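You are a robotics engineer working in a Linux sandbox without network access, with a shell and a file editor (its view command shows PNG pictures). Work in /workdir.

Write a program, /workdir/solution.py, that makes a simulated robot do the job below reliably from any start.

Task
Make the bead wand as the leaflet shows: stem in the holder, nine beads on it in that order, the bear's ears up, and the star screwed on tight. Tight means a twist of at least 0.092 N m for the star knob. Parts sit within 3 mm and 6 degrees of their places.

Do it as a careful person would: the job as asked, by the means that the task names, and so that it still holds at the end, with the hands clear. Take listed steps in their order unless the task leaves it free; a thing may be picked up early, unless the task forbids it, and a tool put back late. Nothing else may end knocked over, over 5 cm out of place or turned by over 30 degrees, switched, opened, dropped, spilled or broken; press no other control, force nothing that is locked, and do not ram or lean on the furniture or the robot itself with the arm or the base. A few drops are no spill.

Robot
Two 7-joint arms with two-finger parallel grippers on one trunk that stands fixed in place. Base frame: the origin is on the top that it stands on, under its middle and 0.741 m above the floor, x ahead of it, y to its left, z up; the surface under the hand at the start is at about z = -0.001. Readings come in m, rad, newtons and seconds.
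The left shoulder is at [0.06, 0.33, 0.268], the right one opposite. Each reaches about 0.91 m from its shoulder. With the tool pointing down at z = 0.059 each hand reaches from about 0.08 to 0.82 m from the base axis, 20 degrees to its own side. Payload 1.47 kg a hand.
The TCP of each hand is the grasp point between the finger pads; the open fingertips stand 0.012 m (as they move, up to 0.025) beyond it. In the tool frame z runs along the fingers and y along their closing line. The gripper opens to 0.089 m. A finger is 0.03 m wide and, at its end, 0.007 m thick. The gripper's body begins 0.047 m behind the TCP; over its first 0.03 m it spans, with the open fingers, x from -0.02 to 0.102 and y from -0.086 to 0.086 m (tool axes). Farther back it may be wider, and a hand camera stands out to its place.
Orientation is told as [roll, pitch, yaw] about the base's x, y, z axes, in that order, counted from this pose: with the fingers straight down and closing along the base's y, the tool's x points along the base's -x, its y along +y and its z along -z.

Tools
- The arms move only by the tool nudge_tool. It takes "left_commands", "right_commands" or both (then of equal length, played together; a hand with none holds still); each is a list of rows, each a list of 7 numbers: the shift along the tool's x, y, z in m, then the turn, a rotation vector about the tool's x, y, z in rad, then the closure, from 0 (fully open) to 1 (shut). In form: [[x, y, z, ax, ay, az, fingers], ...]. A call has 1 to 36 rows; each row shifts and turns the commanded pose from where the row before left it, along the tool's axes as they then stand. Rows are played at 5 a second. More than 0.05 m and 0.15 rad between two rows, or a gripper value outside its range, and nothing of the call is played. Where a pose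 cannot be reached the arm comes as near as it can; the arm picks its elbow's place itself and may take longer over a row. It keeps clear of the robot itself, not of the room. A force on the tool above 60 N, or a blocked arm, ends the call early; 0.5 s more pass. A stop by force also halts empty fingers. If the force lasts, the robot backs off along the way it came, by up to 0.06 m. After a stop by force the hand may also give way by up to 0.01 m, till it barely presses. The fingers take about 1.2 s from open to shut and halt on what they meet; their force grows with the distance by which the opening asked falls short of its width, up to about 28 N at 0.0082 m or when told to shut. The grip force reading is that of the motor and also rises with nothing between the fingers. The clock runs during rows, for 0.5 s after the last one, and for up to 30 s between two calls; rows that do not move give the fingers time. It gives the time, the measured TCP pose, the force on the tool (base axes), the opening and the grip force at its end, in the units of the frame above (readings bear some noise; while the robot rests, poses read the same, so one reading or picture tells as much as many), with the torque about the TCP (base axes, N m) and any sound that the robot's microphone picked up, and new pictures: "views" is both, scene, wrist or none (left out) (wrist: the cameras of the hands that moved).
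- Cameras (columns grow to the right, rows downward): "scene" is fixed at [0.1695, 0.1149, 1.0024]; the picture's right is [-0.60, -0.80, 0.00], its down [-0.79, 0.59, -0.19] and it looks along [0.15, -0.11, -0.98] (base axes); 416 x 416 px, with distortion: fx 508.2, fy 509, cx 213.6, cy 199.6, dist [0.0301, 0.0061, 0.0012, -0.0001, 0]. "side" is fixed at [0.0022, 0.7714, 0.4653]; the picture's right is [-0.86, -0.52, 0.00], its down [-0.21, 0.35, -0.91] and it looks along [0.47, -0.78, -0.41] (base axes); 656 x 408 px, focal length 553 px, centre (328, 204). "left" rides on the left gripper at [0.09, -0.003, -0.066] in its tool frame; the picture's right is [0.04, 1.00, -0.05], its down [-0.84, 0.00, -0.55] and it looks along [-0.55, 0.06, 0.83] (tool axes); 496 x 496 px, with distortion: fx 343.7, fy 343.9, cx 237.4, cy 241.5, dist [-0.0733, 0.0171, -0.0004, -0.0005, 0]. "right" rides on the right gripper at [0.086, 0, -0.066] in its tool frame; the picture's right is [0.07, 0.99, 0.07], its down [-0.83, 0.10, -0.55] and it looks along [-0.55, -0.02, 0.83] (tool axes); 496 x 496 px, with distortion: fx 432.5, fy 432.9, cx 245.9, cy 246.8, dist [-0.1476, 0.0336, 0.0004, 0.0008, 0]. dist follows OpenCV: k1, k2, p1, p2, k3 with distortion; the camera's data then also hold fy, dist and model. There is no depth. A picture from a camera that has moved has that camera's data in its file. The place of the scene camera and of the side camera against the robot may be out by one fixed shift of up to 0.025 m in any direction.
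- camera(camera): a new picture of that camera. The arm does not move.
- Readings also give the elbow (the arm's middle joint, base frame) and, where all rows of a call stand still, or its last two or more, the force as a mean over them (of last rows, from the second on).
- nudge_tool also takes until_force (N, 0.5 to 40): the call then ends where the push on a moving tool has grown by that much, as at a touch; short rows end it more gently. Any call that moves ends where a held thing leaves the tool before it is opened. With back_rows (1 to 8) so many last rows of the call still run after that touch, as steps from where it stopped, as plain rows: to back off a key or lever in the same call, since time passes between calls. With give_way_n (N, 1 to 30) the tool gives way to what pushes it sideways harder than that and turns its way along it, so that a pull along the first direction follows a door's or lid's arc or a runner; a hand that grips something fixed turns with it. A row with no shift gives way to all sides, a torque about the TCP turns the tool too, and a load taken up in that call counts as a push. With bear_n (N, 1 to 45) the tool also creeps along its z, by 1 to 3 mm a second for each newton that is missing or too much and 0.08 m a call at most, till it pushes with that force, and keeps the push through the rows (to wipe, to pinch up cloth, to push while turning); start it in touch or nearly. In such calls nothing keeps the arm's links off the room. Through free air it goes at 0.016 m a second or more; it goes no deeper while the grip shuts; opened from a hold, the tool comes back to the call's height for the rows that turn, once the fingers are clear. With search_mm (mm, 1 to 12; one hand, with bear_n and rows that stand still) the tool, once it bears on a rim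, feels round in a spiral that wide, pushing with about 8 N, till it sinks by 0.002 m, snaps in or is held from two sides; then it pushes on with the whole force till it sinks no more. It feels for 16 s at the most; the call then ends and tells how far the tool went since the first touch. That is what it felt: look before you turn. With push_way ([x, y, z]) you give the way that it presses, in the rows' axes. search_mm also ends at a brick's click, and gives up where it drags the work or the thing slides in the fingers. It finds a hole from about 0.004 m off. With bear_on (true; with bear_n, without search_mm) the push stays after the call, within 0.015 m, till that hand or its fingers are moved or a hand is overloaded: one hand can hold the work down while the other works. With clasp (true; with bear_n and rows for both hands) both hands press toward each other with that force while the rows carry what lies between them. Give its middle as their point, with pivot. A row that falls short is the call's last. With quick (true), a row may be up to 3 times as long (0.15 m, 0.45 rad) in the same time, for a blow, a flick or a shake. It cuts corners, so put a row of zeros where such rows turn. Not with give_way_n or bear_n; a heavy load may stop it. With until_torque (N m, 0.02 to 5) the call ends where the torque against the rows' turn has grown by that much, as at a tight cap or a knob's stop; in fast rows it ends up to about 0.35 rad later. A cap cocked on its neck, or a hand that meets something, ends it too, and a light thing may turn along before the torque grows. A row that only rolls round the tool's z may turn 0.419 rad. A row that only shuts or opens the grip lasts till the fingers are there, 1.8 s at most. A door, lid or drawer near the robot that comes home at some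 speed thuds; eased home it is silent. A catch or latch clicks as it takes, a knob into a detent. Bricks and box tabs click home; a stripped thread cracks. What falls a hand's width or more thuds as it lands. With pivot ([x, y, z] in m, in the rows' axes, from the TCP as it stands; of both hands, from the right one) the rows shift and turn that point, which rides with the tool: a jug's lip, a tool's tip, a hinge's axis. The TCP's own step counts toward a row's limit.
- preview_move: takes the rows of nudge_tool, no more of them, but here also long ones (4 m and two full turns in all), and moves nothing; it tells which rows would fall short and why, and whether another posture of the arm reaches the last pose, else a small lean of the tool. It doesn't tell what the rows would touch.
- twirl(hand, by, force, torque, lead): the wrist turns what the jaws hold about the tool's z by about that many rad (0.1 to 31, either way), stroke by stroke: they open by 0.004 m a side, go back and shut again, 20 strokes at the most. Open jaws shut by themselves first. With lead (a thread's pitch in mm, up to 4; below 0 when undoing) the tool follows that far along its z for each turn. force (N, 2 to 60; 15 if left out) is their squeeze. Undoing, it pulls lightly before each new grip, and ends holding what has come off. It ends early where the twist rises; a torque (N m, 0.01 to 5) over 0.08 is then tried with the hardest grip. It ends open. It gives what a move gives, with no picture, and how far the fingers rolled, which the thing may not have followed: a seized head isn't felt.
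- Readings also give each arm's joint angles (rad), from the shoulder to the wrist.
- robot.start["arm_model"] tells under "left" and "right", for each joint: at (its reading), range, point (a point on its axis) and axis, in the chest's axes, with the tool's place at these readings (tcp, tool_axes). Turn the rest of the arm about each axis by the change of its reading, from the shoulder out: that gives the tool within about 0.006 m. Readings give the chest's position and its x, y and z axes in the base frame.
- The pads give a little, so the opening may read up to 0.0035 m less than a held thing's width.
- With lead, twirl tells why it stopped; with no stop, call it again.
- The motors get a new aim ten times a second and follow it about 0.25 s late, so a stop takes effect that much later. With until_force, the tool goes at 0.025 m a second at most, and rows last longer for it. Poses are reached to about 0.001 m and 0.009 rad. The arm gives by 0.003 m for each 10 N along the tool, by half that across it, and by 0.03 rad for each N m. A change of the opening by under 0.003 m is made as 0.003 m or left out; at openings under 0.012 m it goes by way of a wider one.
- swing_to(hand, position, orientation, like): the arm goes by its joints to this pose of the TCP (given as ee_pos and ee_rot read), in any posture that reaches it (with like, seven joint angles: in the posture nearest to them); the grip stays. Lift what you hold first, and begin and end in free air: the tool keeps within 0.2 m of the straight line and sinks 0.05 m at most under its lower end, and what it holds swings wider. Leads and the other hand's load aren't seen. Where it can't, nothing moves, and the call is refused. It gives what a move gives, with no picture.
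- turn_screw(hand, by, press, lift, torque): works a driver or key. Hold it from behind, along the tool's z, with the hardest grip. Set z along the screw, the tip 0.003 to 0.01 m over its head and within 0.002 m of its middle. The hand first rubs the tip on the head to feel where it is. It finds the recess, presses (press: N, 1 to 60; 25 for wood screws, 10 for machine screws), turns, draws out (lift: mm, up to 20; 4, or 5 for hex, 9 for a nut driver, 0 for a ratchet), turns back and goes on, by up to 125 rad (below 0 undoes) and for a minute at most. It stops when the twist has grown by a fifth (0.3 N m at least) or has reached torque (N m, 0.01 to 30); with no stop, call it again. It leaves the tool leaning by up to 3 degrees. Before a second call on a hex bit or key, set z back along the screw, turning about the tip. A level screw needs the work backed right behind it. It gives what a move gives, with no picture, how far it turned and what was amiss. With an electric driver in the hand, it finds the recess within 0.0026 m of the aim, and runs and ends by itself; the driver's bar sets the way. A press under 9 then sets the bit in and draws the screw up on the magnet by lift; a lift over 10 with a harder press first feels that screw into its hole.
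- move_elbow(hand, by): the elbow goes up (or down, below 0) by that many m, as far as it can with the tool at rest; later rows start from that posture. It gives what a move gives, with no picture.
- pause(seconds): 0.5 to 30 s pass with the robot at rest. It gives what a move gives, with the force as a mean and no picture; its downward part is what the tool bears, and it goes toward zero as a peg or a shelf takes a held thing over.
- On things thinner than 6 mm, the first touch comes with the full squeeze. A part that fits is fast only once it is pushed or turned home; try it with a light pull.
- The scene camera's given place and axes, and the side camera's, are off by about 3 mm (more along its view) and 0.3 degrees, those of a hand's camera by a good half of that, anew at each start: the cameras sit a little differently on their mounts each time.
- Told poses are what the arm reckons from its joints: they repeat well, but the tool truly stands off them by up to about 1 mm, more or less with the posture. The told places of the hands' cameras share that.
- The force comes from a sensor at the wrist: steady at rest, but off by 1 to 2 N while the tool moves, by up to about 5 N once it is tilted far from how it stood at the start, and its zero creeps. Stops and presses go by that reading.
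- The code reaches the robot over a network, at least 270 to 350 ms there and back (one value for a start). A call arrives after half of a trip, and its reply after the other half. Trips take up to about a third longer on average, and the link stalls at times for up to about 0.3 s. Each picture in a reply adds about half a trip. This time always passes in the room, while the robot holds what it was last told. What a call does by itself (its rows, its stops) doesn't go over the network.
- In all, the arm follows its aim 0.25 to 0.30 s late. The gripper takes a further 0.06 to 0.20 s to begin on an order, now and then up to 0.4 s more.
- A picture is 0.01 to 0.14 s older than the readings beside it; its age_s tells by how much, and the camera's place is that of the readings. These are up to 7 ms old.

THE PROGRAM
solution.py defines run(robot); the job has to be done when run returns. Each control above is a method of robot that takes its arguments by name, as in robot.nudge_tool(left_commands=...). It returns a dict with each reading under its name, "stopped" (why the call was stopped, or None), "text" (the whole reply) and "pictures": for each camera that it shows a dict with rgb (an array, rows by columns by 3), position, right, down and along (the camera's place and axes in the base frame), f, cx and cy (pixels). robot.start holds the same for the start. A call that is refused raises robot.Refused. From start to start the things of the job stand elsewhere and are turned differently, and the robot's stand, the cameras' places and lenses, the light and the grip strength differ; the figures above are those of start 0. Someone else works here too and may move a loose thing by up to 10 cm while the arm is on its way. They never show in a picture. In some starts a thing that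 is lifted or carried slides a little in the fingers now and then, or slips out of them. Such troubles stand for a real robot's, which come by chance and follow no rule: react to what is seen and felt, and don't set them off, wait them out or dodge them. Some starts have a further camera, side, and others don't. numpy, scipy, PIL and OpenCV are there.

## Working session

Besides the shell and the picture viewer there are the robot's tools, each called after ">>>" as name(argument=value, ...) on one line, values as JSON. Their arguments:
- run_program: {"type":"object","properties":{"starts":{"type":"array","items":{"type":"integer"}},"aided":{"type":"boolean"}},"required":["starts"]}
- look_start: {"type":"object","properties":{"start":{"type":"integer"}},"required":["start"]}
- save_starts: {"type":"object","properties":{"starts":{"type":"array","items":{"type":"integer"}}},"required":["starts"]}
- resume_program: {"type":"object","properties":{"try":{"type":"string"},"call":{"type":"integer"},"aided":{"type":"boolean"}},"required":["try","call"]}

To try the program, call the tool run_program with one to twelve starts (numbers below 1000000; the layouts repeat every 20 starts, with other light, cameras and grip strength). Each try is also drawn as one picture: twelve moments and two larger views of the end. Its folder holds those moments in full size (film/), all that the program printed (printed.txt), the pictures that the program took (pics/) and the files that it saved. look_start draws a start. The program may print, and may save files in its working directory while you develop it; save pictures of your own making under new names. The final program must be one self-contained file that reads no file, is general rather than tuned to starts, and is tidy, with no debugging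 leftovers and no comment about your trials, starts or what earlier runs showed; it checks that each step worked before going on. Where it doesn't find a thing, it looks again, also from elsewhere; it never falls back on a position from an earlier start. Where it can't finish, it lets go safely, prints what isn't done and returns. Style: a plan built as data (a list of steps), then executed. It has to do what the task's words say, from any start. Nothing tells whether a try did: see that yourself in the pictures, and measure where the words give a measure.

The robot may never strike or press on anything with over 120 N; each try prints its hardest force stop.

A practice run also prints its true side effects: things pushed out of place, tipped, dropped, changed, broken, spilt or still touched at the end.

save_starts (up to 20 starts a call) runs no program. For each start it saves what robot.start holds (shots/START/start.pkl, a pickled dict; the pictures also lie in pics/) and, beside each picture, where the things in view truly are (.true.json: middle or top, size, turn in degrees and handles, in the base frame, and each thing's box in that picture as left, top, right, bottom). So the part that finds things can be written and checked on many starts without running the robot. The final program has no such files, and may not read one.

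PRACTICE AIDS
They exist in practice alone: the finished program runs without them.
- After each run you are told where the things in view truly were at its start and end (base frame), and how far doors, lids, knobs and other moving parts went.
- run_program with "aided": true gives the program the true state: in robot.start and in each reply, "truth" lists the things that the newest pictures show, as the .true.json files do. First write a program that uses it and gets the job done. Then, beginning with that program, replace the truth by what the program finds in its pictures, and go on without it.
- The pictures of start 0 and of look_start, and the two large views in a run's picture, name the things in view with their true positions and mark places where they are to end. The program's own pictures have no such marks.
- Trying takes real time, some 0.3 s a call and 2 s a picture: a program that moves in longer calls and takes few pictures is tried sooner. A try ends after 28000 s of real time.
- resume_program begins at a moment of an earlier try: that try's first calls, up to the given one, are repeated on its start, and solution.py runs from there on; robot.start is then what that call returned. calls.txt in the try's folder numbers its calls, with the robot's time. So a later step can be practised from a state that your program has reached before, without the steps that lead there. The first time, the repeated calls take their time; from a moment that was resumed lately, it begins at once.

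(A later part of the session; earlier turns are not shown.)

View /workdir/out/s.png

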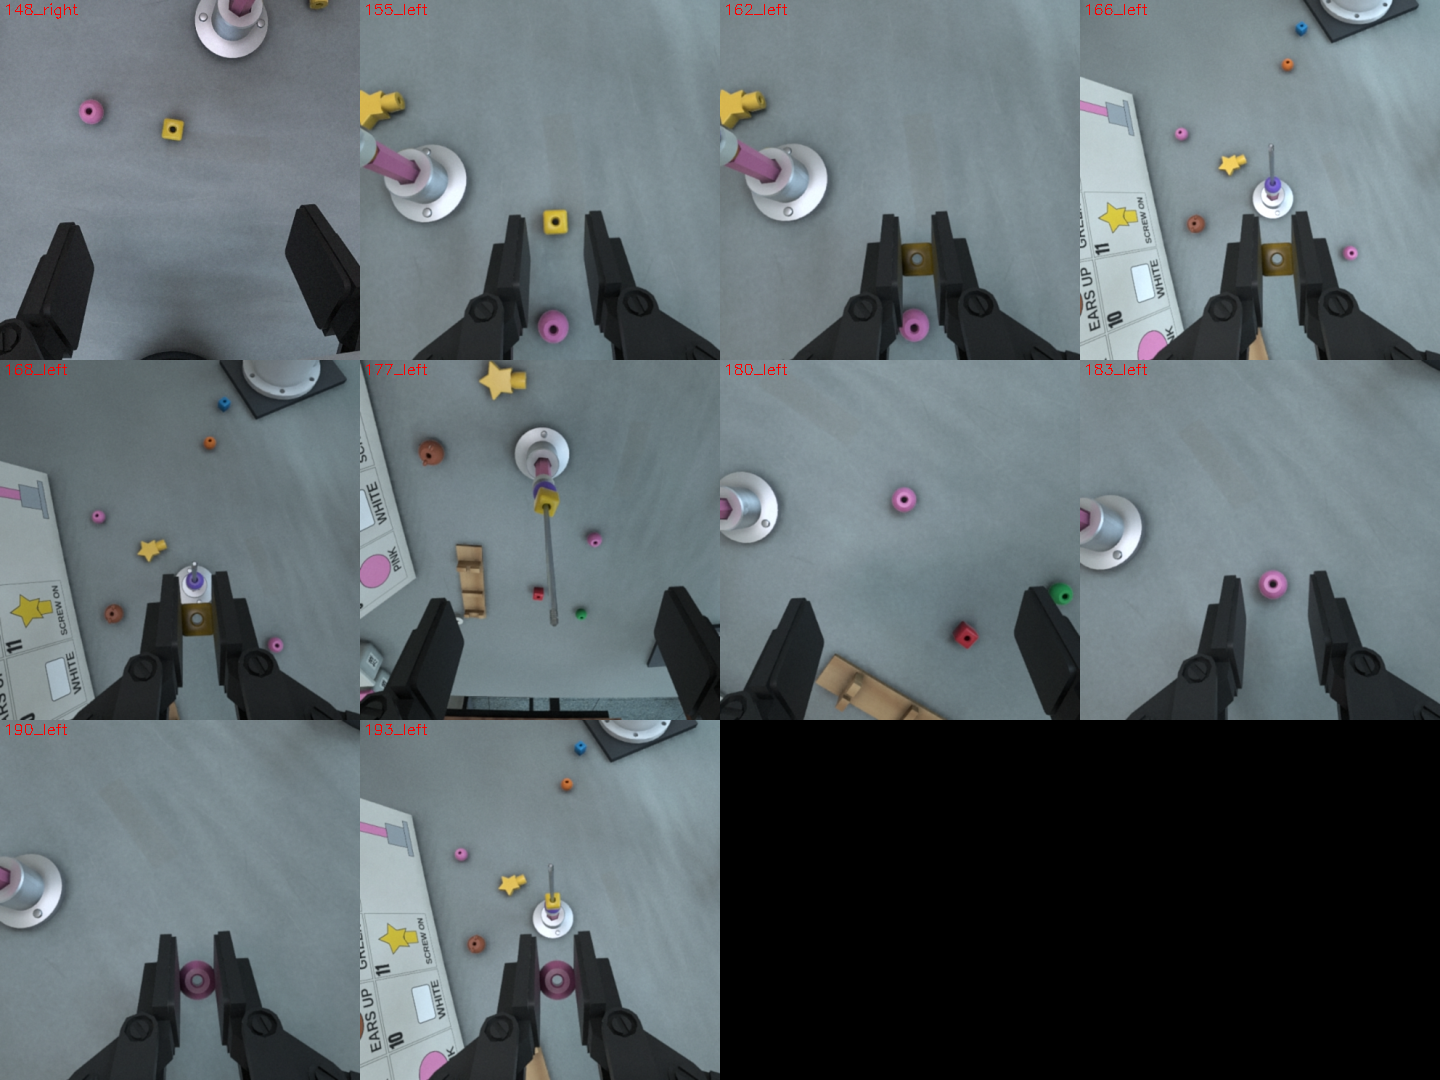

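```bash
cd /workdir; sed -n 420,520p src/70_job.py; cat src/80_plan.py
```

```text
    def roll(self, hand, angle, rows, **options):
        """Turns the tool about its own axis, clockwise from above; tells why it stopped early, if it did."""
        return self.body.play(hand, [np.r_[0, 0, 0, UP * angle / rows]] * rows, **options)

    def twist_after(self, hand, angle):
        self.roll(hand, angle, 1)
        return self.body.reading[hand + "_wrist_torque"][2]

    def wand_follows(self, hand):
        """Sways the held star a little, and tells whether the beads sway along: then it has caught the rod."""
        body, bench, middle = self.body, self.bench, self.body.aim[hand]
        beads = bench.stack.top + bench.scale * lathe(*((ROUND.reach, -depth) for depth in np.linspace(0.005, 0.04, 8)))
        looks = []
        body.glide(hand, middle.shifted(UP * SWAY))
        for sway in (SWAY * middle.R[:, 1], -SWAY * middle.R[:, 1]):
            body.glide(hand, middle.shifted(UP * SWAY + sway))
            picture = bench.shoot(hand)
            looks.append(sample(picture.colour, picture.project([beads, beads + 0.6 * sway])))
        body.glide(hand, middle)
        change_if_still, change_if_swayed = norm(looks[0] - looks[1]).mean(1)
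        return change_if_swayed < change_if_still

    def start_star(self):
        """The star is stood on its hub first, so that the fingers can take it from above by its faces."""
        held = self.take_ready("star")
        self.bring_to_rod(0.01, self.stroke)
        self.roll(held.hand, np.pi, 20, bear_n=3, until_torque=BINDING_TWIST)
        self.release()
        self.body.glide(held.hand, self.body.aim[held.hand].shifted(UP * 0.05))

    @contextlib.contextmanager
    def hand_at_star(self):
        """Brings open fingers round the star on the rod, and takes them away again afterwards."""
        body, star, ways = self.body, self.bench.star_on_rod(), []
        if star is None:
            raise Trouble("the star isn't to be seen on the rod")
        for hand, yaw in itertools.product(HANDS, bearing(star.frame.R[:, 0]) + bearings(2)):
            grasp = pinch(star.place, attitude(yaw), star.place[2] - STAR_GRIP * self.bench.scale, STAR_THICKNESS)
            ways.append(Way(hand, [grasp.shifted(UP * 0.055), *self.stroke(grasp)],
                            STAR_WIDTH * self.bench.scale + 0.014))
        way = body.begin(ways, "the star", WAND)
        try:
            body.move(way.hand, way.poses[1])
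            yield way
        finally:
            body.grip(way.hand, way.opening)
            body.glide(way.hand, body.aim[way.hand].shifted(UP * 0.06))

    def grip_star(self, hand):
        self.body.grip(hand, 0)
        if abs(self.body.opening(hand) - STAR_THICKNESS * self.bench.scale) > 0.002:
            raise Trouble("the fingers didn't close on the star's faces")

    def run_star_down(self, way):
        """Turns the star, half a turn at a time, till it begins to bind."""
        body, hand = self.body, way.hand
        for _ in range(22):
            self.grip_star(hand)
            if self.roll(hand, np.pi, 16, bear_n=2, until_torque=BINDING_TWIST):
                return
            body.grip(hand, way.opening)
            self.roll(hand, -np.pi, 8)
            body.aim[hand] = body.pose(hand)
            body.move(hand, way.poses[1])
        raise Trouble("the star turns without binding")

    def pull_star_tight(self, hand):
        """Turns the star on in small steps, stopping before the stem jumps in its socket; gives the twist reached."""
        idle = np.mean([self.twist_after(hand, 0) for _ in range(4)])
        self.grip_star(hand)
        twists, most = [0.0, 0.0], 0.0
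        for _ in range(55):
            twists.append(self.twist_after(hand, 0.05) - idle)
            most = max(most, np.mean(twists[-3:]))
            if most >= AIMED_TWIST or (most > TIGHT_TWIST and twists[-1] < 0.7 * most):
                break
        self.centre_stem(hand, idle)
        return most

    def centre_stem(self, hand, idle):
        """Eases the wand back till the twist is gone, and on to the middle of its play in the socket."""
        for _ in range(13):
            if self.twist_after(hand, -0.04) - idle < AIMED_TWIST / 4:
                self.roll(hand, -SOCKET_PLAY, 3)
                return

    def tighten_star(self):
        for _ in range(5):
            with self.hand_at_star() as way:
                self.run_star_down(way)
            with self.hand_at_star() as way:
                twist = self.pull_star_tight(way.hand)
            if twist > 1.2 * TIGHT_TWIST:
                return print(f"The star is tightened with {twist:.3f} N m.")
        raise Trouble(f"the star takes a twist of only {twist:.3f} N m")

# ------------------------------------------------------------------------------------------------
# The plan
# ------------------------------------------------------------------------------------------------

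@dataclass
class Step:
    """Something to do, a look that tells whether it is done, and what is to be noted then.

    An action with no such look checks its own result.
    """
    name: str
    action: object
    check: object = None
    note: object = None
    arguments: tuple = ()
    attempts: int = 12
    needed: bool = True


def make_plan(job):
    bench = job.bench
    return [Step("read the leaflet", job.read_leaflet, attempts=2),
            Step("find the holder", bench.find_holder, attempts=3),
            Step("look over the bench", bench.survey),
            Step("make room round the holder", job.make_room, attempts=3, needed=False),
            Step("put the stem in the holder", job.seat_stem, bench.stem_stands, bench.note_stem),
            *(Step(f"thread bead {number + 1}", job.thread_bead, job.bead_sits, job.note_bead, (number,))
              for number in range(len(BEAD_PANELS))),
            Step("start the star on its thread", job.start_star, bench.star_on_rod),
            Step("screw the star tight", job.tighten_star, attempts=4),
            Step("take the hands away", job.clear_hands)]


def attempt(name, action, *arguments):
    """Runs an action, and tells whether it went through."""
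    try:
        action(*arguments)
    except Trouble as trouble:
        print(f"{name}: {trouble}")
        return False
    return True


def is_done(job, step, went_through):
    """Looks at the result of a step till two agree, of the looks and of what was felt in doing it."""
    votes = [went_through]
    for _ in range(5 if step.check else 0):
        with contextlib.suppress(Trouble):
            votes.append(bool(step.check(*step.arguments)))
        if votes.count(votes[-1]) > 1:
            break
        job.body.shun_way()
    return votes[-1]


def carry_out(job, step):
    for _ in range(step.attempts):
        went_through = attempt(step.name, step.action, *step.arguments)
        if not went_through:
            job.body.shun_way()
            attempt("letting go", job.let_go)
        if is_done(job, step, went_through):
            if step.note:
                step.note(*step.arguments)
            return True
    return False


def run(robot):
    job = Job(robot)
    plan = make_plan(job)
    for index, step in enumerate(plan):
        if not carry_out(job, step) and step.needed:
            attempt("taking the hands away", job.clear_hands)
            print("Not done: " + "; ".join(rest.name for rest in plan[index:]))
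            return
    print("The bead wand is finished.")
```

```bash
cd /workdir; for d in runs/04[0-9]_start*; do n=$(grep -c -E "left the tool|slipped out" $d/printed.txt); if [ "$n" != 0 ]; then echo "$d $n :: $(grep -E 'left the tool|slipped out' $d/printed.txt | head -2 | cut -c1-70 | tr '\n' '|') :: $(tail -1 $d/printed.txt | cut -c1-40)"; fi; done; ls -d runs/04[0-9]_start* | wc -l
```

```text
runs/042_start156 1 :: thread bead 7: stopped in row 1 (left hand): the held thing left the t| :: The bead wand is finished.
runs/047_start171 1 :: thread bead 3: stopped in row 3 (right hand): the held thing left the | :: The bead wand is finished.
runs/047_start174 1 :: thread bead 8: the pink part has slipped out of the fingers| :: The bead wand is finished.
runs/048_start180 1 :: thread bead 5: stopped (right hand): the held thing left the tool; the| :: The bead wand is finished.
runs/048_start181 1 :: thread bead 9: stopped (left hand): the held thing left the tool; the | :: The bead wand is finished.
runs/048_start183 1 :: thread bead 7: stopped (right hand): the held thing left the tool; the| :: The bead wand is finished.
runs/048_start186 1 :: thread bead 4: stopped in row 3 (left hand): the held thing left the t| :: Not done: thread bead 8; thread bead 9; 
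36
```

>>> run_program(starts=[189,190,191,192,193,194,195,196,197,198])

```text
start 189: the program ran to its end; ended at 997 s after 497 calls; force stops 0; side effects: none; picture: runs/049_start189/film.png
truly, at the start (base frame, m): wand stem middle [0.356, 0.246, 0.009], turned 6.0 degrees; white ring bead middle [0.314, -0.276, -0.004], turned -100.0 degrees; purple round bead middle [0.216, -0.178, -0.001], turned 82.0 degrees; yellow cube bead middle [0.418, 0.068, -0.001], turned -130.0 degrees; pink round bead middle [0.409, 0.389, -0.001], turned -156.0 degrees; bear head bead middle [0.166, -0.002, 0.001], turned 96.0 degrees; green round bead middle [0.322, -0.156, -0.001], turned -97.0 degrees; blue cube bead middle [0.403, 0.186, -0.001], turned -88.0 degrees; pink round bead middle [0.207, 0.036, -0.001], turned -88.0 degrees; white ring bead middle [0.169, 0.097, -0.004], turned -168.0 degrees; star knob middle [0.213, -0.025, -0.003], turned -123.0 degrees; wand leaflet middle [0.546, 0.136, 0.132], turned -90.0 degrees; white lidded tub middle [0.58, 0.484, 0.02], turned -100.0 degrees; orange round bead middle [0.2, -0.122, -0.001], turned -63.0 degrees; pink lidded tub middle [0.576, 0.583, 0.02], turned -119.0 degrees; red cube bead middle [0.247, 0.276, -0.001], turned -31.0 degrees
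truly, at the end (base frame, m): wand stem middle [0.273, 0.074, 0.104], turned -91.0 degrees; white ring bead middle [0.273, 0.074, 0.195], turned -151.0 degrees; purple round bead middle [0.273, 0.074, 0.085], turned 64.0 degrees; yellow cube bead middle [0.273, 0.073, 0.101], turned -109.0 degrees; bear head bead middle [0.273, 0.074, 0.134], turned 89.0 degrees; green round bead middle [0.273, 0.074, 0.151], turned -13.0 degrees; blue cube bead middle [0.273, 0.074, 0.167], turned -50.0 degrees; pink round bead middle [0.273, 0.074, 0.116], turned -85.0 degrees; white ring bead middle [0.273, 0.074, 0.073], turned -137.0 degrees; star knob middle [0.273, 0.074, 0.221], turned -96.0 degrees; red cube bead middle [0.247, 0.276, -0.001], turned -31.0 degrees
thread bead 5: the brown part is no longer where it was
The star is tightened with 0.140 N m.
The bead wand is finished.

start 190: the program ran to its end; ended at 1213 s after 602 calls; force stops 0; side effects: none; picture: runs/049_start190/film.png
truly, at the start (base frame, m): wand stem middle [0.435, 0.193, 0.017], turned 148.0 degrees; white ring bead middle [0.35, -0.092, 0.004], turned -1.0 degrees; purple round bead middle [0.366, -0.165, 0.007], turned 6.0 degrees; yellow cube bead middle [0.28, 0.228, 0.007], turned 170.0 degrees; pink round bead middle [0.273, -0.263, 0.007], turned 119.0 degrees; bear head bead middle [0.466, 0.143, 0.009], turned -46.0 degrees; green round bead middle [0.237, -0.072, 0.007], turned -93.0 degrees; blue cube bead middle [0.439, 0.011, 0.007], turned -62.0 degrees; pink round bead middle [0.337, 0.169, 0.007], turned -65.0 degrees; white ring bead middle [0.337, -0.318, 0.004], turned 139.0 degrees; star knob middle [0.403, -0.014, 0.005], turned 24.0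 degrees; orange round bead middle [0.262, -0.171, 0.007], turned -62.0 degrees; wand leaflet middle [0.603, 0.013, 0.124], turned -94.0 degrees; red cube bead middle [0.344, 0.219, 0.007], turned -74.0 degrees; yellow lidded tub middle [0.617, -0.455, 0.03], turned -56.0 degrees
truly, at the end (base frame, m): wand stem middle [0.34, 0.029, 0.12], turned 87.0 degrees; white ring bead middle [0.34, 0.029, 0.086], turned 5.0 degrees; purple round bead middle [0.34, 0.03, 0.1], turned 55.0 degrees; yellow cube bead middle [0.34, 0.028, 0.116], turned 68.0 degrees; pink round bead middle [0.34, 0.029, 0.204], turned -124.0 degrees; bear head bead middle [0.34, 0.029, 0.152], turned -95.0 degrees; green round bead middle [0.34, 0.029, 0.171], turned -97.0 degrees; blue cube bead middle [0.34, 0.029, 0.187], turned -67.0 degrees; pink round bead middle [0.34, 0.029, 0.132], turned -64.0 degrees; white ring bead middle [0.34, 0.029, 0.217], turned 94.0 degrees; star knob middle [0.34, 0.029, 0.246], turned 62.0 degrees; red cube bead middle [0.344, 0.219, 0.007], turned -74.0 degrees; orange round bead middle [0.262, -0.171, 0.007], turned -62.0 degrees
thread bead 5: no brown part is to be seen
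thread bead 5: no brown part is to be seen
thread bead 5: no brown part is to be seen
start the star on its thread: the star part is no longer where it was
The star is tightened with 0.140 N m.
The bead wand is finished.

start 191: the program ran to its end; ended at 839 s after 442 calls; force stops 0; side effects: none; picture: runs/049_start191/film.png
truly, at the start (base frame, m): wand stem middle [0.409, 0.266, 0.016], turned 4.0 degrees; white ring bead middle [0.114, -0.123, 0.004], turned 57.0 degrees; purple round bead middle [0.276, 0.037, 0.006], turned -105.0 degrees; yellow cube bead middle [0.366, -0.015, 0.006], turned 93.0 degrees; pink round bead middle [0.225, -0.258, 0.006], turned -133.0 degrees; bear head bead middle [0.247, 0.111, 0.009], turned -114.0 degrees; green round bead middle [0.378, 0.059, 0.006], turned 1.0 degrees; blue cube bead middle [0.385, 0.122, 0.006], turned 29.0 degrees; pink round bead middle [0.129, 0.16, 0.006], turned 173.0 degrees; white ring bead middle [0.257, -0.047, 0.004], turned 95.0 degrees; star knob middle [0.423, -0.168, 0.005], turned -53.0 degrees; wand leaflet middle [0.592, 0.133, 0.13], turned -89.0 degrees; red cube bead middle [0.316, 0.305, 0.006], turned -26.0 degrees; orange round bead middle [0.266, -0.101, 0.006], turned -44.0 degrees; white lidded tub middle [0.628, 0.509, 0.026], turned -94.0 degrees
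truly, at the end (base frame, m): wand stem middle [0.331, 0.092, 0.113], turned 91.0 degrees; white ring bead middle [0.331, 0.092, 0.205], turned 70.0 degrees; purple round bead middle [0.331, 0.093, 0.094], turned -103.0 degrees; yellow cube bead middle [0.331, 0.093, 0.109], turned 110.0 degrees; pink round bead middle [0.331, 0.092, 0.192], turned -161.0 degrees; bear head bead middle [0.331, 0.092, 0.143], turned -100.0 degrees; green round bead middle [0.331, 0.092, 0.161], turned -9.0 degrees; blue cube bead middle [0.331, 0.093, 0.176], turned 62.0 degrees; pink round bead middle [0.331, 0.092, 0.125], turned -120.0 degrees; white ring bead middle [0.33, 0.093, 0.081], turned 99.0 degrees; star knob middle [0.331, 0.092, 0.232], turned -51.0 degrees; red cube bead middle [0.316, 0.305, 0.006], turned -26.0 degrees
The star is tightened with 0.140 N m.
The bead wand is finished.

start 192: the program ran to its end; ended at 1062 s after 544 calls; force stops 0; side effects: none; picture: runs/049_start192/film.png
truly, at the start (base frame, m): wand stem middle [0.367, 0.102, 0.014], turned 17.0 degrees; white ring bead middle [0.399, -0.481, 0.0], turned -127.0 degrees; purple round bead middle [0.198, -0.258, 0.003], turned -167.0 degrees; yellow cube bead middle [0.25, -0.151, 0.003], turned -138.0 degrees; pink round bead middle [0.243, -0.002, 0.003], turned -78.0 degrees; bear head bead middle [0.323, -0.184, 0.006], turned 78.0 degrees; green round bead middle [0.207, -0.14, 0.003], turned -97.0 degrees; blue cube bead middle [0.422, -0.145, 0.003], turned -131.0 degrees; pink round bead middle [0.223, 0.064, 0.003], turned 29.0 degrees; white ring bead middle [0.372, -0.19, 0.0], turned 64.0 degrees; star knob middle [0.268, 0.26, 0.002], turned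 -47.0 degrees; wand leaflet middle [0.543, 0.004, 0.132], turned -73.0 degrees; orange round bead middle [0.306, -0.295, 0.003], turned -36.0 degrees; red cube bead middle [0.261, 0.112, 0.003], turned -14.0 degrees; white lidded tub middle [0.536, 0.383, 0.026], turned -74.0 degrees
truly, at the end (base frame, m): wand stem middle [0.324, -0.082, 0.116], turned -76.0 degrees; white ring bead middle [0.324, -0.081, 0.214], turned -61.0 degrees; purple round bead middle [0.324, -0.081, 0.096], turned 152.0 degrees; yellow cube bead middle [0.324, -0.081, 0.113], turned -156.0 degrees; pink round bead middle [0.324, -0.082, 0.129], turned -52.0 degrees; bear head bead middle [0.324, -0.082, 0.148], turned 71.0 degrees; green round bead middle [0.324, -0.081, 0.167], turned -112.0 degrees; blue cube bead middle [0.324, -0.082, 0.184], turned -68.0 degrees; pink round bead middle [0.324, -0.082, 0.2], turned 111.0 degrees; white ring bead middle [0.324, -0.082, 0.082], turned 67.0 degrees; star knob middle [0.324, -0.082, 0.243], turned -56.0 degrees; orange round bead middle [0.306, -0.295, 0.003], turned -36.0 degrees
thread bead 8: the pink part has slipped out of the fingers
thread bead 9: the white part has shifted in the fingers
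start the star on its thread: the star part has shifted in the fingers
The star is tightened with 0.140 N m.
The bead wand is finished.

start 193: the program ran to its end; ended at 1042 s after 504 calls; force stops 0; side effects: none; picture: runs/049_start193/film.png
truly, at the start (base frame, m): wand stem middle [0.468, 0.169, 0.011], turned -12.0 degrees; white ring bead middle [0.362, -0.016, -0.002], turned 138.0 degrees; purple round bead middle [0.288, -0.012, 0.0], turned 60.0 degrees; yellow cube bead middle [0.299, 0.219, 0.0], turned 31.0 degrees; pink round bead middle [0.586, 0.29, 0.0], turned 99.0 degrees; bear head bead middle [0.149, -0.093, 0.003], turned 48.0 degrees; green round bead middle [0.298, -0.114, 0.0], turned 117.0 degrees; blue cube bead middle [0.208, 0.212, 0.0], turned 51.0 degrees; pink round bead middle [0.037, -0.172, 0.0], turned 53.0 degrees; white ring bead middle [0.491, 0.355, -0.002], turned 68.0 degrees; star knob middle [0.369, -0.287, -0.001], turned 38.0 degrees; red cube bead middle [0.388, 0.215, 0.0], turned -98.0 degrees; wand leaflet middle [0.584, -0.013, 0.125], turned -98.0 degrees; orange round bead middle [0.217, -0.156, 0.0], turned -98.0 degrees; yellow lidded tub middle [0.533, -0.489, 0.022], turned -52.0 degrees
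truly, at the end (base frame, m): wand stem middle [0.344, 0.024, 0.106], turned 76.0 degrees; white ring bead middle [0.344, 0.023, 0.075], turned 75.0 degrees; purple round bead middle [0.344, 0.024, 0.088], turned 101.0 degrees; yellow cube bead middle [0.343, 0.023, 0.103], turned 68.0 degrees; pink round bead middle [0.344, 0.024, 0.118], turned 32.0 degrees; bear head bead middle [0.343, 0.024, 0.137], turned -3.0 degrees; green round bead middle [0.344, 0.023, 0.155], turned 167.0 degrees; blue cube bead middle [0.344, 0.024, 0.17], turned -23.0 degrees; pink round bead middle [0.343, 0.023, 0.185], turned 73.0 degrees; white ring bead middle [0.343, 0.024, 0.198], turned -8.0 degrees; star knob middle [0.344, 0.024, 0.225], turned -147.0 degrees; red cube bead middle [0.388, 0.215, 0.0], turned -98.0 degrees; orange round bead middle [0.217, -0.156, 0.0], turned -98.0 degrees
thread bead 6: the green part is no longer where it was
start the star on its thread: the star part has shifted in the fingers
The star is tightened with 0.142 N m.
The bead wand is finished.

start 194: the program ran to its end; ended at 931 s after 447 calls; force stops 0; side effects: none; picture: runs/049_start194/film.png
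truly, at the start (base frame, m): wand stem middle [0.323, 0.266, 0.019], turned 11.0 degrees; white ring bead middle [0.321, 0.065, 0.005], turned -45.0 degrees; purple round bead middle [0.153, 0.113, 0.008], turned -39.0 degrees; yellow cube bead middle [0.164, 0.042, 0.008], turned -91.0 degrees; pink round bead middle [0.363, 0.027, 0.008], turned 144.0 degrees; bear head bead middle [0.181, 0.205, 0.011], turned 37.0 degrees; green round bead middle [0.415, -0.091, 0.008], turned -56.0 degrees; blue cube bead middle [0.288, 0.211, 0.008], turned -163.0 degrees; pink round bead middle [0.201, -0.03, 0.008], turned -56.0 degrees; white ring bead middle [0.253, -0.243, 0.005], turned 54.0 degrees; star knob middle [0.326, -0.241, 0.007], turned 37.0 degrees; wand leaflet middle [0.527, 0.13, 0.134], turned -80.0 degrees; orange round bead middle [0.237, -0.124, 0.008], turned -37.0 degrees; red cube bead middle [0.227, 0.292, 0.008], turned -41.0 degrees; white lidded tub middle [0.506, 0.536, 0.031], turned -77.0 degrees
truly, at the end (base frame, m): wand stem middle [0.267, 0.086, 0.123], turned 98.0 degrees; white ring bead middle [0.267, 0.086, 0.088], turned -107.0 degrees; purple round bead middle [0.267, 0.086, 0.102], turned -46.0 degrees; yellow cube bead middle [0.268, 0.087, 0.119], turned -67.0 degrees; pink round bead middle [0.267, 0.086, 0.136], turned 165.0 degrees; bear head bead middle [0.268, 0.086, 0.155], turned 80.0 degrees; green round bead middle [0.267, 0.087, 0.175], turned -7.0 degrees; blue cube bead middle [0.268, 0.086, 0.191], turned 155.0 degrees; pink round bead middle [0.268, 0.086, 0.208], turned -59.0 degrees; white ring bead middle [0.268, 0.086, 0.222], turned 9.0 degrees; star knob middle [0.267, 0.086, 0.251], turned 133.0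 degrees; red cube bead middle [0.227, 0.292, 0.008], turned -41.0 degrees
thread bead 6: the green part is no longer where it was
The star is tightened with 0.147 N m.
The bead wand is finished.

start 195: the program ran to its end; ended at 902 s after 472 calls; force stops 0; side effects: none; picture: runs/049_start195/film.png
truly, at the start (base frame, m): wand stem middle [0.4, 0.153, 0.011], turned 15.0 degrees; white ring bead middle [0.473, -0.033, -0.002], turned -137.0 degrees; purple round bead middle [0.405, -0.129, 0.0], turned -149.0 degrees; yellow cube bead middle [0.517, -0.285, 0.0], turned 160.0 degrees; pink round bead middle [0.195, 0.216, 0.0], turned 68.0 degrees; bear head bead middle [0.14, 0.154, 0.003], turned 104.0 degrees; green round bead middle [0.277, 0.039, 0.0], turned 58.0 degrees; blue cube bead middle [0.325, 0.114, 0.0], turned -58.0 degrees; pink round bead middle [0.319, 0.059, 0.0], turned -2.0 degrees; white ring bead middle [0.403, -0.239, -0.002], turned 51.0 degrees; star knob middle [0.43, -0.296, -0.001], turned 172.0 degrees; red cube bead middle [0.312, 0.163, 0.0], turned -129.0 degrees; orange round bead middle [0.337, -0.25, 0.0], turned -40.0 degrees; wand leaflet middle [0.592, 0.068, 0.122], turned -75.0 degrees; white lidded tub middle [0.569, 0.444, 0.023], turned -79.0 degrees; pink lidded tub middle [0.55, 0.527, 0.023], turned -72.0 degrees
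truly, at the end (base frame, m): wand stem middle [0.356, -0.031, 0.114], turned -77.0 degrees; white ring bead middle [0.356, -0.031, 0.08], turned -82.0 degrees; purple round bead middle [0.356, -0.031, 0.094], turned -132.0 degrees; yellow cube bead middle [0.356, -0.031, 0.111], turned -157.0 degrees; pink round bead middle [0.356, -0.031, 0.199], turned 60.0 degrees; bear head bead middle [0.356, -0.03, 0.146], turned 93.0 degrees; green round bead middle [0.356, -0.031, 0.166], turned 60.0 degrees; blue cube bead middle [0.356, -0.031, 0.182], turned -93.0 degrees; pink round bead middle [0.356, -0.031, 0.127], turned -31.0 degrees; white ring bead middle [0.356, -0.031, 0.213], turned 76.0 degrees; star knob middle [0.356, -0.031, 0.241], turned 117.0 degrees; orange round bead middle [0.337, -0.25, 0.0], turned -40.0 degrees; red cube bead middle [0.312, 0.163, 0.0], turned -129.0 degrees
thread bead 4: the pink part is no longer where it was
The star is tightened with 0.140 N m.
The bead wand is finished.

start 196: the program ran to its end; ended at 939 s after 469 calls; force stops 0; side effects: none; picture: runs/049_start196/film.png
truly, at the start (base frame, m): wand stem middle [0.415, 0.049, 0.016], turned -5.0 degrees; white ring bead middle [0.388, -0.179, 0.004], turned 73.0 degrees; purple round bead middle [0.163, -0.18, 0.006], turned -81.0 degrees; yellow cube bead middle [0.251, 0.247, 0.006], turned -32.0 degrees; pink round bead middle [0.277, 0.191, 0.006], turned 52.0 degrees; bear head bead middle [0.231, -0.185, 0.009], turned -44.0 degrees; green round bead middle [0.186, -0.251, 0.006], turned -34.0 degrees; blue cube bead middle [0.398, 0.204, 0.006], turned 140.0 degrees; pink round bead middle [0.29, -0.197, 0.006], turned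 32.0 degrees; white ring bead middle [0.274, -0.01, 0.004], turned 2.0 degrees; star knob middle [0.36, -0.221, 0.005], turned -170.0 degrees; red cube bead middle [0.32, 0.101, 0.006], turned -90.0 degrees; orange round bead middle [0.212, -0.313, 0.006], turned -89.0 degrees; wand leaflet middle [0.573, -0.113, 0.125], turned -99.0 degrees; yellow lidded tub middle [0.556, -0.599, 0.029], turned -70.0 degrees; white lidded tub middle [0.672, 0.254, 0.029], turned -78.0 degrees
truly, at the end (base frame, m): wand stem middle [0.31, -0.11, 0.113], turned -98.0 degrees; white ring bead middle [0.31, -0.11, 0.081], turned 61.0 degrees; purple round bead middle [0.311, -0.11, 0.094], turned -91.0 degrees; yellow cube bead middle [0.31, -0.11, 0.11], turned -1.0 degrees; pink round bead middle [0.31, -0.11, 0.193], turned 99.0 degrees; bear head bead middle [0.31, -0.11, 0.144], turned -11.0 degrees; green round bead middle [0.31, -0.11, 0.162], turned -102.0 degrees; blue cube bead middle [0.31, -0.11, 0.178], turned 132.0 degrees; pink round bead middle [0.31, -0.11, 0.126], turned 30.0 degrees; white ring bead middle [0.31, -0.11, 0.206], turned -6.0 degrees; star knob middle [0.31, -0.11, 0.233], turned -71.0 degrees; orange round bead middle [0.212, -0.313, 0.006], turned -89.0 degrees
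The star is tightened with 0.149 N m.
The bead wand is finished.

start 197: the program ran to its end; ended at 849 s after 437 calls; force stops 0; side effects: none; picture: runs/049_start197/film.png
truly, at the start (base frame, m): wand stem middle [0.377, 0.053, 0.014], turned -10.0 degrees; white ring bead middle [0.343, 0.184, 0.0], turned -159.0 degrees; purple round bead middle [0.148, -0.132, 0.003], turned 9.0 degrees; yellow cube bead middle [0.241, 0.04, 0.003], turned 168.0 degrees; pink round bead middle [0.286, 0.225, 0.003], turned -174.0 degrees; bear head bead middle [0.254, -0.006, 0.006], turned 97.0 degrees; green round bead middle [0.268, -0.323, 0.003], turned -175.0 degrees; blue cube bead middle [0.307, 0.016, 0.003], turned -13.0 degrees; pink round bead middle [0.181, -0.079, 0.003], turned -160.0 degrees; white ring bead middle [0.322, -0.207, 0.0], turned 121.0 degrees; star knob middle [0.209, -0.442, 0.001], turned 16.0 degrees; wand leaflet middle [0.525, -0.045, 0.124], turned -102.0 degrees; yellow lidded tub middle [0.451, -0.614, 0.024], turned -112.0 degrees; red cube bead middle [0.288, 0.099, 0.003], turned -117.0 degrees; orange round bead middle [0.135, -0.284, 0.003], turned -130.0 degrees; white lidded tub middle [0.659, 0.23, 0.024], turned -101.0 degrees
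truly, at the end (base frame, m): wand stem middle [0.257, -0.093, 0.115], turned -104.0 degrees; white ring bead middle [0.257, -0.093, 0.213], turned 107.0 degrees; purple round bead middle [0.257, -0.093, 0.096], turned 22.0 degrees; yellow cube bead middle [0.257, -0.093, 0.112], turned 177.0 degrees; pink round bead middle [0.257, -0.093, 0.199], turned 46.0 degrees; bear head bead middle [0.257, -0.093, 0.147], turned 96.0 degrees; green round bead middle [0.257, -0.092, 0.167], turned 154.0 degrees; blue cube bead middle [0.257, -0.093, 0.183], turned -50.0 degrees; pink round bead middle [0.257, -0.093, 0.128], turned -163.0 degrees; white ring bead middle [0.257, -0.092, 0.082], turned 141.0 degrees; star knob middle [0.257, -0.093, 0.242], turned -4.0 degrees; orange round bead middle [0.135, -0.284, 0.003], turned -130.0 degrees
The star is tightened with 0.141 N m.
The bead wand is finished.

start 198: the program ran to its end; ended at 976 s after 470 calls; force stops 0; side effects: none; picture: runs/049_start198/film.png
truly, at the start (base frame, m): wand stem middle [0.371, 0.039, 0.01], turned -9.0 degrees; white ring bead middle [0.28, -0.229, -0.003], turned 161.0 degrees; purple round bead middle [0.146, -0.102, -0.001], turned 75.0 degrees; yellow cube bead middle [0.161, -0.388, -0.001], turned -34.0 degrees; pink round bead middle [0.172, -0.189, -0.001], turned -125.0 degrees; bear head bead middle [0.085, -0.159, 0.002], turned 7.0 degrees; green round bead middle [0.312, 0.03, -0.001], turned 24.0 degrees; blue cube bead middle [0.209, 0.237, -0.001], turned -51.0 degrees; pink round bead middle [0.374, 0.223, -0.001], turned 79.0 degrees; white ring bead middle [0.316, -0.147, -0.003], turned -167.0 degrees; star knob middle [0.315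, -0.094, -0.002], turned -152.0 degrees; wand leaflet middle [0.512, -0.095, 0.13], turned -98.0 degrees; red cube bead middle [0.287, 0.077, -0.001], turned -75.0 degrees; white lidded tub middle [0.639, 0.234, 0.022], turned -100.0 degrees; pink lidded tub middle [0.659, 0.329, 0.022], turned -114.0 degrees; orange round bead middle [0.142, -0.307, -0.001], turned -149.0 degrees
truly, at the end (base frame, m): wand stem middle [0.258, -0.111, 0.115], turned -100.0 degrees; white ring bead middle [0.257, -0.111, 0.215], turned -170.0 degrees; purple round bead middle [0.258, -0.112, 0.094], turned 94.0 degrees; yellow cube bead middle [0.258, -0.111, 0.111], turned -45.0 degrees; pink round bead middle [0.257, -0.111, 0.128], turned -116.0 degrees; bear head bead middle [0.258, -0.112, 0.148], turned 8.0 degrees; green round bead middle [0.258, -0.111, 0.167], turned -24.0 degrees; blue cube bead middle [0.257, -0.111, 0.184], turned -25.0 degrees; pink round bead middle [0.258, -0.111, 0.201], turned -10.0 degrees; white ring bead middle [0.258, -0.111, 0.08], turned -113.0 degrees; star knob middle [0.258, -0.111, 0.244], turned 87.0 degrees; orange round bead middle [0.142, -0.307, -0.001], turned -149.0 degrees
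The star is tightened with 0.143 N m.
The bead wand is finished.
```

```bash
cd /workdir; cmp solution.py dev/final_v5.py && echo same; cd dev; python vf.py '049*'; cp /workdir/out/s.png /workdir/out/ears049.png; ls ../runs/049_start190/pics | grep png | tr '\n' ' '
```

```text
same
000_left.png 000_right.png 000_scene.png 000_side.png 007_left.png 010_left.png 012_left.png 015_left.png 017_left.png 020_left.png 023_left.png 025_left.png 028_left.png 032_right.png 035_right.png 037_right.png 040_right.png 042_right.png 045_right.png 047_right.png 051_right.png 058_right.png 062_right.png 077_right.png 081_right.png 085_right.png 092_right.png 096_right.png 099_right.png 108_right.png 112_right.png 115_right.png 122_right.png 127_right.png 129_right.png 140_right.png 143_right.png 146_right.png 153_right.png 159_right.png 161_right.png 170_left.png 173_left.png 177_left.png 183_left.png 187_left.png 189_left.png 198_left.png 200_left.png 202_left.png 205_left.png 207_left.png 209_left.png 211_left.png 216_right.png 218_right.png 221_left.png 223_left.png 225_left.png 228_left.png 230_left.png 232_left.png 234_left.png 236_left.png 240_right.png 242_right.png 244_right.png 246_right.png 248_right.png 251_right.png 254_left.png 256_left.png 258_left.png 260_left.png 264_right.png 266_right.png 269_left.png 271_left.png 273_left.png 275_left.png 278_left.png 280_left.png 282_left.png 284_left.png 286_left.png 289_right.png 292_right.png 294_right.png 296_right.png 298_right.png 301_left.png 303_left.png 305_left.png 308_left.png 311_right.png 313_right.png 316_left.png 318_left.png 320_left.png 322_left.png 325_left.png 327_left.png 330_right.png 332_right.png 334_right.png 336_right.png 339_right.png 341_right.png 344_left.png 346_left.png 348_left.png 350_left.png 355_left.png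 361_left.png 364_left.png 366_left.png 375_left.png 377_left.png 380_left.png 386_left.png 390_left.png 392_left.png 402_left.png 405_left.png 408_left.png 414_left.png 417_left.png 420_left.png 428_left.png 430_left.png 433_left.png 439_left.png 444_left.png 446_left.png 454_left.png 457_right.png 462_left.png 469_left.png 472_left.png 474_left.png 482_left.png 485_left.png 489_left.png 493_right.png 496_right.png 498_right.png 502_right.png 518_right.png 522_right.png 537_right.png 541_right.png 547_right.png 551_right.png 553_right.png 558_right.png 560_right.png 567_right.png 570_right.png 632_right.png 
```

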